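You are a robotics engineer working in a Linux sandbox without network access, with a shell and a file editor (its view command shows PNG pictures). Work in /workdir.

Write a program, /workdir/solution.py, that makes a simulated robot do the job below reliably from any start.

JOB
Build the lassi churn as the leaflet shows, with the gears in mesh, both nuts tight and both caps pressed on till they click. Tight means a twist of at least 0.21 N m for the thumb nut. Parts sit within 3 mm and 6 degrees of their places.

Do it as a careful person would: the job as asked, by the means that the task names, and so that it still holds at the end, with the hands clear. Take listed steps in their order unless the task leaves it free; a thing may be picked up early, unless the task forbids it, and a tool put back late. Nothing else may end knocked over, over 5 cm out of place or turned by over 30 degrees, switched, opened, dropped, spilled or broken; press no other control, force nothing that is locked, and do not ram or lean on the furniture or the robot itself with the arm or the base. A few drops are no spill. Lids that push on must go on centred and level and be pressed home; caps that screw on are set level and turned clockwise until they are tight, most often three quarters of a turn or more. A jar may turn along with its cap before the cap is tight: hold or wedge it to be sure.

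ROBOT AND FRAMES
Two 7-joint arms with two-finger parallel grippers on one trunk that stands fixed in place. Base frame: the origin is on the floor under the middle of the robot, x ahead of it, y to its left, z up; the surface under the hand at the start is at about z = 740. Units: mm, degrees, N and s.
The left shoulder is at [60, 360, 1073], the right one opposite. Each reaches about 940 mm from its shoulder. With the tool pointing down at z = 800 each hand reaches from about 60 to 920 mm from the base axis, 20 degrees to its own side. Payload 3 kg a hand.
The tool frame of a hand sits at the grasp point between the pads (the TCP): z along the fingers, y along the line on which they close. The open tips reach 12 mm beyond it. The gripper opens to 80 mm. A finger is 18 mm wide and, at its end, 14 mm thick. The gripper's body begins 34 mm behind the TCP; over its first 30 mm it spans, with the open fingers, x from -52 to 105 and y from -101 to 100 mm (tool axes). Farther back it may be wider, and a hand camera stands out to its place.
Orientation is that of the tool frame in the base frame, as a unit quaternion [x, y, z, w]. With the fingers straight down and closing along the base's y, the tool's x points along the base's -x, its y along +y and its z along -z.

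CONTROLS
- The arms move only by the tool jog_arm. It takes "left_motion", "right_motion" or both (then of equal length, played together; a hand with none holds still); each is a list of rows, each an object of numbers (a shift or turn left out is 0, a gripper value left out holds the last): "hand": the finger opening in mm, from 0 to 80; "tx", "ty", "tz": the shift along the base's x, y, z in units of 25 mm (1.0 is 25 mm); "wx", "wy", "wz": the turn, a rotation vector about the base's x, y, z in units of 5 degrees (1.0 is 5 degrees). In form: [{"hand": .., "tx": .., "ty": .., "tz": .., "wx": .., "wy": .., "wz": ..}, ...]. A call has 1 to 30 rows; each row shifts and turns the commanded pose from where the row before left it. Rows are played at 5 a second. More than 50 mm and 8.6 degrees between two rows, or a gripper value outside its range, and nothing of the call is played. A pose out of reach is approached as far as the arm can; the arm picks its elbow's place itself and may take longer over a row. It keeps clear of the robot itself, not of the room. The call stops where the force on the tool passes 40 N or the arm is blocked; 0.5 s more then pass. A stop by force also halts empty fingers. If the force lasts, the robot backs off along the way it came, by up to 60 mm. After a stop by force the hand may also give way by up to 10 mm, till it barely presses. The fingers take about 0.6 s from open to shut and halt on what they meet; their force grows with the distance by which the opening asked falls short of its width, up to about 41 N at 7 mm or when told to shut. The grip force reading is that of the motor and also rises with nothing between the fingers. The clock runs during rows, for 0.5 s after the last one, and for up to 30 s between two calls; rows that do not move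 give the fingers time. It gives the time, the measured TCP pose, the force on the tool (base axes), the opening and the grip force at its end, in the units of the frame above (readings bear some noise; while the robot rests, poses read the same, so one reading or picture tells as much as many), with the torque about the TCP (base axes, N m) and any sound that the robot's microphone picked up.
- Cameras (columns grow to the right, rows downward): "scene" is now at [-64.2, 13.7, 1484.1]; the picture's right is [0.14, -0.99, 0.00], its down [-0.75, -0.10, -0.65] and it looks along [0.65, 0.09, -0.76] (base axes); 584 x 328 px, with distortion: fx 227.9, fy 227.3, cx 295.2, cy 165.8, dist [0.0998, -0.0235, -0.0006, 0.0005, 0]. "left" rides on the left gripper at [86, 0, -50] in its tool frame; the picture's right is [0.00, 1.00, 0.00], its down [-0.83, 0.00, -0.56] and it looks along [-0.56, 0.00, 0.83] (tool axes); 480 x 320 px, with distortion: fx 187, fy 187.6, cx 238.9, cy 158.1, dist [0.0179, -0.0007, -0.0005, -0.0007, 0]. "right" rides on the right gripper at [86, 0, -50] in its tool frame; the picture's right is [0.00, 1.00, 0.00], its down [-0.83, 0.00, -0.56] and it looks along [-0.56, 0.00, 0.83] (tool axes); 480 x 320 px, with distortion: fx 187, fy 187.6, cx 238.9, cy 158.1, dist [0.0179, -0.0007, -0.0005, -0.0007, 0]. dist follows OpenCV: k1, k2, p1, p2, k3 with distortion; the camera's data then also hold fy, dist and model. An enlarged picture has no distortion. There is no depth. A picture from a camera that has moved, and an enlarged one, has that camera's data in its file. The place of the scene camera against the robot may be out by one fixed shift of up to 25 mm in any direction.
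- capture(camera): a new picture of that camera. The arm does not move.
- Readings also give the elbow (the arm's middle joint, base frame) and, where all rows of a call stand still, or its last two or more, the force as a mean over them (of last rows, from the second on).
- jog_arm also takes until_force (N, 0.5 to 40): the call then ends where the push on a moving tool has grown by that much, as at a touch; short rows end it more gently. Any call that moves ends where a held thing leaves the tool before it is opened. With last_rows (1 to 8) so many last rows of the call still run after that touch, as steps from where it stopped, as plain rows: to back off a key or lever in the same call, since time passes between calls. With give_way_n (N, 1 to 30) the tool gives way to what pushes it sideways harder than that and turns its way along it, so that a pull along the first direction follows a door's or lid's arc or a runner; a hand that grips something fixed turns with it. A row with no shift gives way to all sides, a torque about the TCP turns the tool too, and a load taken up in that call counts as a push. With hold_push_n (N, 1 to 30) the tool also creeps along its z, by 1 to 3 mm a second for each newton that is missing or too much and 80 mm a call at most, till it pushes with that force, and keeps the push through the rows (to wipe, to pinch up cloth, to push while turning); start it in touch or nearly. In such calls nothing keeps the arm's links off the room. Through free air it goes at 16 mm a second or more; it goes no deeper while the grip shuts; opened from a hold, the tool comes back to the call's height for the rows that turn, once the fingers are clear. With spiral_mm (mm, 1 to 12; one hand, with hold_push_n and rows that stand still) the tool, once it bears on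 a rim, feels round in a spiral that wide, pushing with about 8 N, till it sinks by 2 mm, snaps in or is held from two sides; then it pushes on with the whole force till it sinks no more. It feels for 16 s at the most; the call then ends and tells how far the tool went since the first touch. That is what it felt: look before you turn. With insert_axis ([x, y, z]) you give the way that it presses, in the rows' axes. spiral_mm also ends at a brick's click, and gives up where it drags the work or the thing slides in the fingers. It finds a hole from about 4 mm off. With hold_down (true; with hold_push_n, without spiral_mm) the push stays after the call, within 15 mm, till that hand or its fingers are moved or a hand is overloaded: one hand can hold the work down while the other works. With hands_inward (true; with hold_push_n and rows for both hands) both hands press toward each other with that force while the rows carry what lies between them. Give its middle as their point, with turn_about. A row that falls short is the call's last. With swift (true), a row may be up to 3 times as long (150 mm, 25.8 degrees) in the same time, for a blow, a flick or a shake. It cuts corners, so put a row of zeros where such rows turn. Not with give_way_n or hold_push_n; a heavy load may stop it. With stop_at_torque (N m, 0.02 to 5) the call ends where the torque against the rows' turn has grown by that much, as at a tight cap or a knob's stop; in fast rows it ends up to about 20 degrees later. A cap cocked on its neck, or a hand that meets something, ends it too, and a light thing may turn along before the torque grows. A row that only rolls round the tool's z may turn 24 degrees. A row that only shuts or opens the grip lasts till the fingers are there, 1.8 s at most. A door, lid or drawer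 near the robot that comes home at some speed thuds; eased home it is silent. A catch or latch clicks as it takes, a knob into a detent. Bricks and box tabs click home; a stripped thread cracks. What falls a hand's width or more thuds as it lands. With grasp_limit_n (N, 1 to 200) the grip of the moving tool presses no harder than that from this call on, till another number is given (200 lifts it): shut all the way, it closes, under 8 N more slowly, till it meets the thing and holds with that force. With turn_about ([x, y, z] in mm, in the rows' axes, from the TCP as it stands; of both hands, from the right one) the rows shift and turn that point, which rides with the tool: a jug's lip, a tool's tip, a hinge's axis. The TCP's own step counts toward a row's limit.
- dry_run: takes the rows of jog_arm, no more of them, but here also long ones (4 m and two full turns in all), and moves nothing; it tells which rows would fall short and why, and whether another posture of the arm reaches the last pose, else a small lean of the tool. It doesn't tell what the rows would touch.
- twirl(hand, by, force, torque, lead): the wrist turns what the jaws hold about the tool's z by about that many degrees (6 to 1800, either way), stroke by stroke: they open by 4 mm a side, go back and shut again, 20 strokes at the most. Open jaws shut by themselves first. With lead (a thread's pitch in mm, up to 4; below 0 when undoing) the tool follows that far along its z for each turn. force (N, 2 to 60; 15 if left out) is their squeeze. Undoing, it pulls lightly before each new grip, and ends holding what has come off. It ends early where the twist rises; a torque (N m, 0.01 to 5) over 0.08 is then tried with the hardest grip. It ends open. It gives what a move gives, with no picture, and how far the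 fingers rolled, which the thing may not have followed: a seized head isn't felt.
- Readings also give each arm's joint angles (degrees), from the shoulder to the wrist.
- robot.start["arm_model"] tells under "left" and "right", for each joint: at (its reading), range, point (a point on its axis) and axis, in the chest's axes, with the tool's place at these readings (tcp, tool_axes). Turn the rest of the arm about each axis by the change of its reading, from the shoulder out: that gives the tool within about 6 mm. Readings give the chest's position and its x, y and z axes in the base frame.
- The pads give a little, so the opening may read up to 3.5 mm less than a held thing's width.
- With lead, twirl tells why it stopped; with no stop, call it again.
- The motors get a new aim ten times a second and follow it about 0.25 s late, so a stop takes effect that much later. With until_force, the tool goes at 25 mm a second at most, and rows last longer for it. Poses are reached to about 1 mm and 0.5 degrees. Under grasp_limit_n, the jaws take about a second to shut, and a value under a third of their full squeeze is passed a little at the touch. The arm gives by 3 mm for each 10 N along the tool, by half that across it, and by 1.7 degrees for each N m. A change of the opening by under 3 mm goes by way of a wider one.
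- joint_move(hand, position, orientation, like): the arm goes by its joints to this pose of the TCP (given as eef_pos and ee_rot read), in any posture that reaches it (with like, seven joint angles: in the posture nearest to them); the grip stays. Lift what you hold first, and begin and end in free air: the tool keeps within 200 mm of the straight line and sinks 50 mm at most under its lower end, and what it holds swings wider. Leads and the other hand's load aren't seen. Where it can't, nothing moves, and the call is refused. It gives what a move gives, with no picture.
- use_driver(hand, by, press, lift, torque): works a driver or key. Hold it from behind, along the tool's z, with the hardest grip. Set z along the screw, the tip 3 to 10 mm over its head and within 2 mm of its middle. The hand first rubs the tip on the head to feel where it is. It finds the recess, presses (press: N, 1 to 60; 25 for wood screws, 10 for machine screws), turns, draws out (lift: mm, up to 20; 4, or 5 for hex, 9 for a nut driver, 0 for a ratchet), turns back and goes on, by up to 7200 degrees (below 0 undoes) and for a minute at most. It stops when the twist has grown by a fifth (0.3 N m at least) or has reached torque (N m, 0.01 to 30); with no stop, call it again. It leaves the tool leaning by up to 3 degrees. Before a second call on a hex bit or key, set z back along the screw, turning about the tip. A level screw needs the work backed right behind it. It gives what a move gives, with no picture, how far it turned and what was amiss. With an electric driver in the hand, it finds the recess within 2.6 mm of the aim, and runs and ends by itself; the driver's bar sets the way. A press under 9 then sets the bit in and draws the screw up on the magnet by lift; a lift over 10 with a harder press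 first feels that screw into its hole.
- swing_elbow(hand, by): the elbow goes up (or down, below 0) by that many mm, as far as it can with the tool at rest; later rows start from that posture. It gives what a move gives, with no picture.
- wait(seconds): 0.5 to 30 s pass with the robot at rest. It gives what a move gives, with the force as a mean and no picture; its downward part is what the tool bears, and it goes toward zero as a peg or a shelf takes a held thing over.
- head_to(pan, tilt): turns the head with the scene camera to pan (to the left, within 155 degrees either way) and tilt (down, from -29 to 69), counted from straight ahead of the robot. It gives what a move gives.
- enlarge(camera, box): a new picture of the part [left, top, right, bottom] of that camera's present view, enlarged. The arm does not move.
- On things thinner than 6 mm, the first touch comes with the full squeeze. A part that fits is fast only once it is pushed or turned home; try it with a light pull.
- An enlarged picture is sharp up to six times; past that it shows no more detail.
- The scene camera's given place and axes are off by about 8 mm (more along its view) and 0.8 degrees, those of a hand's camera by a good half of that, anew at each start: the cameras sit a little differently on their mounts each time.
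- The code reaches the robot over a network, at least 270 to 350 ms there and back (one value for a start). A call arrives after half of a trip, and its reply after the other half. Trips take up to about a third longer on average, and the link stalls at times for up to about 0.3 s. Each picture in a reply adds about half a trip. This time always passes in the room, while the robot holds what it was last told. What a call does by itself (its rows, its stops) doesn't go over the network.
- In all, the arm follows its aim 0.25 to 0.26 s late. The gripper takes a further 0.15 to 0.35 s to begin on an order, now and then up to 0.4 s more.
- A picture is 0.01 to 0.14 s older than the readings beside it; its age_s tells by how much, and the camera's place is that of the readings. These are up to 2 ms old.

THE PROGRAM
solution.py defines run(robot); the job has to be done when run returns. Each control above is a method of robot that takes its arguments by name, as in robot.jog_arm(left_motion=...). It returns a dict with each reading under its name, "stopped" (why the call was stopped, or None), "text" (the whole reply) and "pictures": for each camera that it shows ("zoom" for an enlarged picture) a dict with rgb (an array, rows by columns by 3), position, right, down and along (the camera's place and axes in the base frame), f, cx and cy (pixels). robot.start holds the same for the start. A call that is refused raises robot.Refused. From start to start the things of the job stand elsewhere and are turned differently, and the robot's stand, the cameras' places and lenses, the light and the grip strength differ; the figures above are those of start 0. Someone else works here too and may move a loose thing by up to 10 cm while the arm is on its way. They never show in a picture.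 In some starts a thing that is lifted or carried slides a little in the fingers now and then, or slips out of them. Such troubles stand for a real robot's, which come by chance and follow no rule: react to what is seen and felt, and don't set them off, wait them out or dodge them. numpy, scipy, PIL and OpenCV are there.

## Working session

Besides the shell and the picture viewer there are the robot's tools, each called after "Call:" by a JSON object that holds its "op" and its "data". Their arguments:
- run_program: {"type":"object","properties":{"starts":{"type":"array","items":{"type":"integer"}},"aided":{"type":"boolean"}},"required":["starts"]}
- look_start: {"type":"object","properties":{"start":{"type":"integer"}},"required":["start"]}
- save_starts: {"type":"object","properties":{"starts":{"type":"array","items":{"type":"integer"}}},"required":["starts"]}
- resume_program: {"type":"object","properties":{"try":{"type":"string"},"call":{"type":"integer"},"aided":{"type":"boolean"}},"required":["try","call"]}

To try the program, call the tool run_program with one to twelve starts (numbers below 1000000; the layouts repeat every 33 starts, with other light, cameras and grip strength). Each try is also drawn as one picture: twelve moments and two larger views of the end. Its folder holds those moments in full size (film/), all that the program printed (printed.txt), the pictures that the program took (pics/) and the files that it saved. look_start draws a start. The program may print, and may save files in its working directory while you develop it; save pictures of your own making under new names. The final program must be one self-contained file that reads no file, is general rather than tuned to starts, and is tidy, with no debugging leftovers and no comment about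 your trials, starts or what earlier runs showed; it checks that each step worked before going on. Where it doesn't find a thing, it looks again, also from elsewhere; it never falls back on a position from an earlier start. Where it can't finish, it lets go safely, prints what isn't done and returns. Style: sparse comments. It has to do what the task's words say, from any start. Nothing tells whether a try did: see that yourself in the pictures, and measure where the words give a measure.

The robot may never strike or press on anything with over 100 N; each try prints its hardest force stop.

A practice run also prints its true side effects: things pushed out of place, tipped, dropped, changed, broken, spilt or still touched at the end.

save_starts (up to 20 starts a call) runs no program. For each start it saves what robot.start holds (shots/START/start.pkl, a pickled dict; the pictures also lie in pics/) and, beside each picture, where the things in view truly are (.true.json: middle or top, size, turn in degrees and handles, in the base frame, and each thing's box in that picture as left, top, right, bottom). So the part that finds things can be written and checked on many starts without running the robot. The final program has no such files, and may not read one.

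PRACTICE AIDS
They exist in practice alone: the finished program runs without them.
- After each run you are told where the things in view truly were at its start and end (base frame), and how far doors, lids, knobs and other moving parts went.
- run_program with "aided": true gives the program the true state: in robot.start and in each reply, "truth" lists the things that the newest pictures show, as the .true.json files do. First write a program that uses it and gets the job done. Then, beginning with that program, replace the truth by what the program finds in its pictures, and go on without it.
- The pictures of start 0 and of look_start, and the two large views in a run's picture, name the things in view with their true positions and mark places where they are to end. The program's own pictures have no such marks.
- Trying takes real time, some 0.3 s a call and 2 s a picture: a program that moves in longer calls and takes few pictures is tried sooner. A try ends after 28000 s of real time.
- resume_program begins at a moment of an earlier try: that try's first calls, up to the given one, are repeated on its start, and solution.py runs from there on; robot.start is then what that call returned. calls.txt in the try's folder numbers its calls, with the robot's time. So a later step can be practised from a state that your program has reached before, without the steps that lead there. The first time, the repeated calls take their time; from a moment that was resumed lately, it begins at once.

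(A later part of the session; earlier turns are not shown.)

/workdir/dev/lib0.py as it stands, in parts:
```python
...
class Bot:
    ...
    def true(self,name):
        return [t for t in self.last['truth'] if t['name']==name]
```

View /workdir/view/a.png

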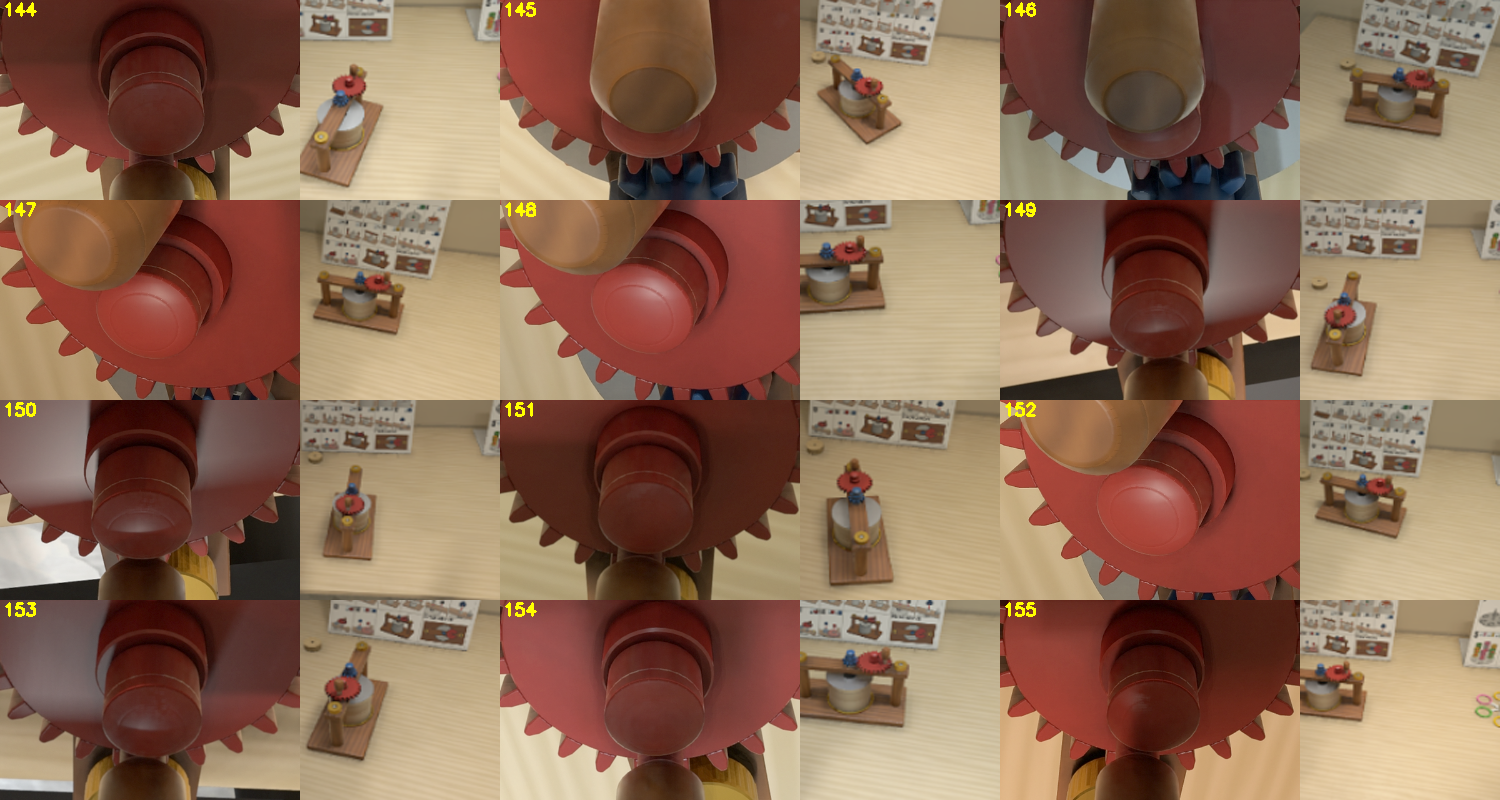

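```bash
cd /workdir && ls; cat tools/ends.py | head -30; d=$(ls -d */035* 2>/dev/null | head -20); echo "$d"; ls start0/pics; python3 - <<'E'
import json,glob
fs=sorted(glob.glob('shots/13/pics/*scene*.true.json'))+sorted(glob.glob('shots/14/pics/*scene*.true.json'))
for f in fs:
    t=json.load(open(f))
    print(f)
    print(json.dumps(t)[:4500])
E
```

```text
__pycache__
bak
dev
old
pics
runs
shots
solution.py
src
start0
tools
view
import sys,glob,cv2,numpy as np,re
ims=[]
for d in sorted(glob.glob(f'/workdir/runs/{sys.argv[1]}_start*')):
    fs=sorted(glob.glob(d+'/pics/*zoom*.png')+glob.glob(d+'/pics/*zoom*.jpg'),key=lambda f:int(re.search(r'/(\d+)_[^/]*$',f).group(1)))
    a=cv2.resize(cv2.imread(fs[-1]),(300,200)); e=cv2.imread(sorted(glob.glob(d+'/film/*'))[-1]); h,w=e.shape[:2]
    e=cv2.resize(e[int(.30*h):int(.68*h),int(.45*w):int(.665*w)],(200,200),interpolation=cv2.INTER_CUBIC)
    im=np.clip(255*(np.hstack([a,e])/255.)**.75,0,255).astype(np.uint8); cv2.putText(im,d.split('start')[-1],(3,15),0,.55,(0,255,255),2); ims.append(im)
while len(ims)%3: ims.append(ims[0]*0)
cv2.imwrite('/workdir/view/a.png',np.vstack([np.hstack(ims[i:i+3]) for i in range(0,len(ims),3)]))
runs/035_start144
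runs/035_start145
runs/035_start146
runs/035_start147
runs/035_start148
runs/035_start149
runs/035_start150
runs/035_start151
runs/035_start152
runs/035_start153
runs/035_start154
runs/035_start155
000_left.json
000_left.png
000_right.json
000_right.png
000_scene.json
000_scene.png
shots/13/pics/000_scene.true.json
{"time_s": 0.0, "things": [{"name": "churn base", "centre": [557.0, 157.0, 821.0], "size": [270.0, 135.0, 162.0], "yaw": 51.0, "tilt": 0, "foot_top_z": [740.0, 902.0], "box": [255, 128, 314, 191]}, {"name": "churn pot", "centre": [766.0, 521.0, 784.0], "size": [100.0, 100.0, 88.0], "yaw": 142.0, "tilt": 0, "foot_top_z": [740.0, 828.0], "box": [211, 113, 235, 137]}, {"name": "churn shaft", "centre": [786.0, 357.0, 824.0], "size": [16.0, 16.0, 159.0], "yaw": -88.0, "tilt": 2, "foot_top_z": [744.0, 904.0], "box": [252, 116, 257, 129]}, {"name": "paddle wheel", "centre": [620.0, 382.0, 749.0], "size": [68.0, 61.0, 18.0], "yaw": -22.0, "tilt": 0, "foot_top_z": [740.0, 758.0], "box": [235, 147, 249, 156]}, {"name": "paddle wheel", "centre": [307.0, 448.0, 749.0], "size": [68.0, 61.0, 18.0], "yaw": 71.0, "tilt": 0, "foot_top_z": [740.0, 758.0], "box": [193, 197, 210, 213]}, {"name": "paddle spacer", "centre": [843.0, 422.0, 746.0], "size": [20.0, 20.0, 12.0], "yaw": -15.0, "tilt": 0, "foot_top_z": [740.0, 752.0]}, {"name": "pot lid", "centre": [485.0, 396.0, 751.0], "size": [108.0, 108.0, 22.0], "yaw": -80.0, "tilt": 0, "foot_top_z": [740.0, 762.0], "box": [217, 163, 242, 182]}, {"name": "pillar", "centre": [674.0, -37.0, 796.0], "size": [28.0, 28.0, 112.0], "yaw": 38.0, "tilt": 0, "foot_top_z": [740.0, 852.0], "box": [323, 134, 332, 155]}, {"name": "pillar", "centre": [797.0, -50.0, 796.0], "size": [28.0, 28.0, 112.0], "yaw": -121.0, "tilt": 0, "foot_top_z": [740.0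, 852.0], "box": [328, 118, 335, 138]}, {"name": "bridge", "centre": [737.0, 167.0, 765.0], "size": [256.0, 36.0, 50.0], "yaw": -88.0, "tilt": 0, "foot_top_z": [740.0, 790.0], "box": [264, 134, 313, 145]}, {"name": "shaft bush", "centre": [548.0, -85.0, 749.0], "size": [23.0, 23.0, 19.0], "yaw": -125.0, "tilt": 0, "foot_top_z": [740.0, 759.0], "box": [334, 169, 338, 174]}, {"name": "axle collar", "centre": [726.0, -142.0, 744.0], "size": [24.0, 24.0, 8.0], "yaw": 74.0, "tilt": 0, "foot_top_z": [740.0, 748.0]}, {"name": "small gear", "centre": [749.0, -217.0, 750.0], "size": [35.0, 34.0, 20.0], "yaw": -23.0, "tilt": 0, "foot_top_z": [740.0, 760.0], "box": [359, 141, 367, 148]}, {"name": "crank gear", "centre": [585.0, -172.0, 767.0], "size": [77.0, 77.0, 54.0], "yaw": -15.0, "tilt": 0, "foot_top_z": [740.0, 794.0], "box": [346, 157, 364, 176]}, {"name": "thumb nut", "centre": [734.0, -82.0, 747.0], "size": [28.0, 28.0, 15.0], "yaw": 126.0, "tilt": 0, "foot_top_z": [740.0, 755.0], "box": [334, 142, 339, 147]}, {"name": "thumb nut", "centre": [358.0, -32.0, 747.0], "size": [28.0, 28.0, 15.0], "yaw": -165.0, "tilt": 0, "foot_top_z": [740.0, 755.0], "box": [318, 203, 325, 210]}]}
shots/14/pics/000_scene.true.json
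{"time_s": 0.0, "things": [{"name": "churn base", "centre": [584.0, 169.0, 821.0], "size": [270.0, 135.0, 162.0], "yaw": -82.0, "tilt": 0, "foot_top_z": [740.0, 902.0], "box": [275, 143, 344, 191]}, {"name": "churn pot", "centre": [747.0, 492.0, 784.0], "size": [100.0, 100.0, 88.0], "yaw": -32.0, "tilt": 0, "foot_top_z": [740.0, 828.0], "box": [242, 123, 266, 143]}, {"name": "churn shaft", "centre": [754.0, 378.0, 824.0], "size": [16.0, 16.0, 159.0], "yaw": -91.0, "tilt": 2, "foot_top_z": [744.0, 904.0]}, {"name": "paddle wheel", "centre": [351.0, 574.0, 749.0], "size": [68.0, 61.0, 18.0], "yaw": -160.0, "tilt": 0, "foot_top_z": [740.0, 758.0], "box": [183, 187, 203, 203]}, {"name": "paddle wheel", "centre": [511.0, 533.0, 749.0], "size": [68.0, 61.0, 18.0], "yaw": -69.0, "tilt": 0, "foot_top_z": [740.0, 758.0], "box": [215, 162, 232, 174]}, {"name": "paddle spacer", "centre": [627.0, 591.0, 746.0], "size": [20.0, 20.0, 12.0], "yaw": -11.0, "tilt": 0, "foot_top_z": [740.0, 752.0]}, {"name": "pot lid", "centre": [574.0, 410.0, 751.0], "size": [108.0, 108.0, 22.0], "yaw": -99.0, "tilt": 0, "foot_top_z": [740.0, 762.0], "box": [244, 155, 269, 174]}, {"name": "pillar", "centre": [741.0, -102.0, 796.0], "size": [28.0, 28.0, 112.0], "yaw": -7.0, "tilt": 0, "foot_top_z": [740.0, 852.0], "box": [376, 142, 391, 166]}, {"name": "pillar", "centre": [650.0, -239.0, 796.0], "size": [28.0, 28.0, 112.0], "yaw": -22.0, "tilt": 0, "foot_top_z": [740.0, 852.0], "box": [411, 164, 432, 189]}, {"name": "bridge", "centre": [714.0, 157.0, 765.0], "size": [256.0, 36.0, 50.0], "yaw": -94.0, "tilt": 0, "foot_top_z": [740.0, 790.0], "box": [293, 144, 350, 165]}, {"name": "shaft bush", "centre": [790.0, 77.0, 749.0], "size": [23.0, 23.0, 19.0], "yaw": 160.0, "tilt": 0, "foot_top_z": [740.0, 759.0],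 "box": [339, 144, 343, 149]}, {"name": "axle collar", "centre": [446.0, 207.0, 744.0], "size": [24.0, 24.0, 8.0], "yaw": 78.0, "tilt": 0, "foot_top_z": [740.0, 748.0], "box": [289, 195, 294, 201]}, {"name": "small gear", "centre": [436.0, -97.0, 750.0], "size": [35.0, 34.0, 20.0], "yaw": 12.0, "tilt": 0, "foot_top_z": [740.0, 760.0], "box": [368, 216, 379, 227]}, {"name": "crank gear", "centre": [853.0, -201.0, 767.0], "size": [77.0, 77.0, 54.0], "yaw": -111.0, "tilt": 0, "foot_top_z": [740.0, 794.0], "box": [395, 143, 416, 157]}, {"name": "thumb nut", "centre": [589.0, -83.0, 747.0], "size": [28.0, 28.0, 15.0], "yaw": -65.0, "tilt": 0, "foot_top_z": [740.0, 755.0], "box": [369, 183, 377, 190]}, {"name": "thumb nut", "centre": [751.0, -14.0, 747.0], "size": [28.0, 28.0, 15.0], "yaw": -176.0, "tilt": 0, "foot_top_z": [740.0, 755.0], "box": [356, 153, 364, 159]}]}
```

```bash
cd /workdir; python3 - <<'E'
import glob,cv2,numpy as np
rows=[]
for s in (145,146):
    fs=sorted(glob.glob(f'runs/035_start{s}/film/*'))
    r=[]
    for f in (fs[0],fs[-1]):
        e=cv2.imread(f);h,w=e.shape[:2]
        r.append(cv2.resize(e[int(.25*h):int(.72*h),int(.3*w):int(.75*w)],(720,420),interpolation=cv2.INTER_CUBIC))
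    rows.append(np.hstack(r))
cv2.imwrite('view/stand_check.png',np.vstack(rows))
E
```

```text
(no output)
```

View /workdir/view/stand_check.png

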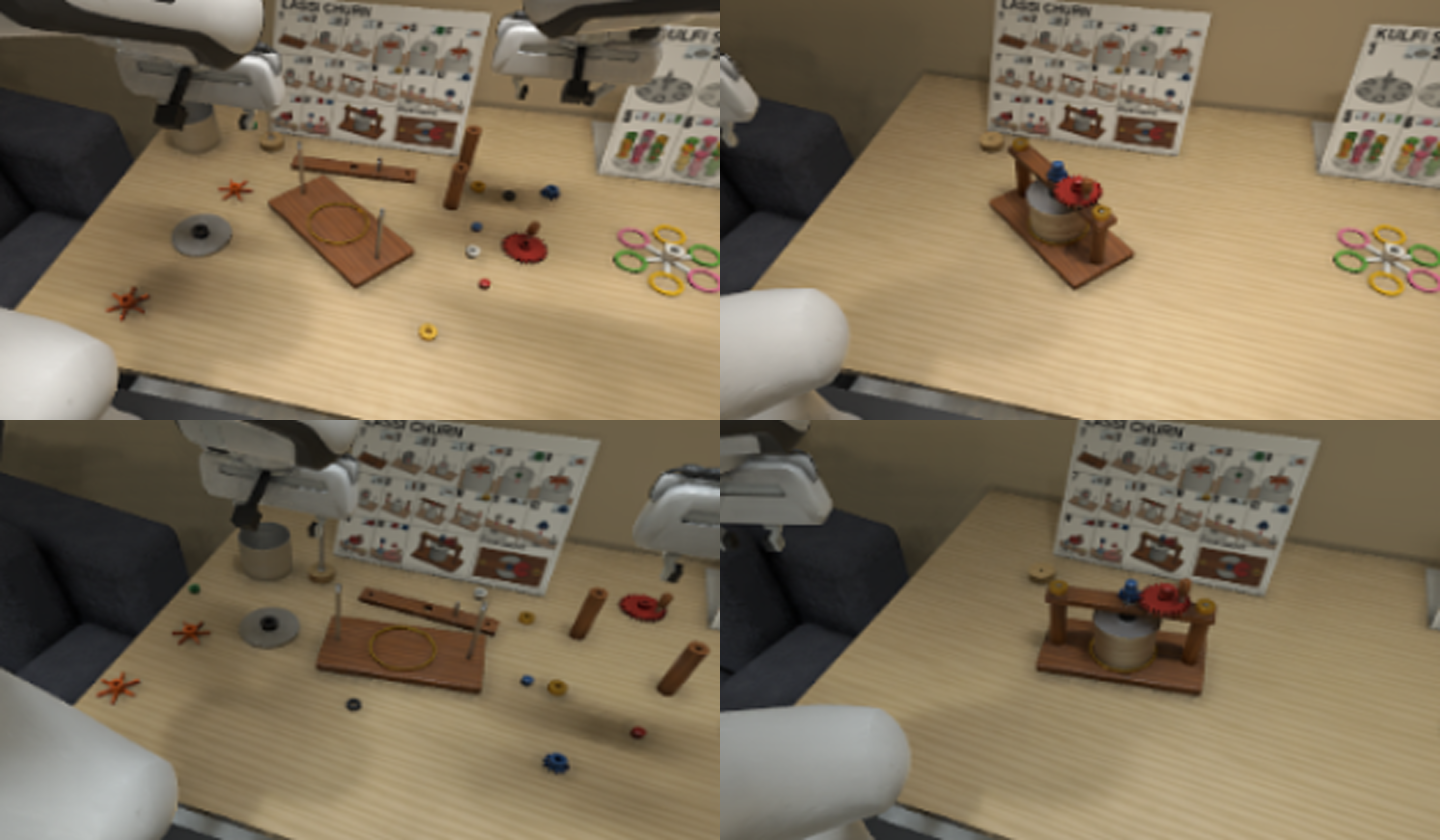

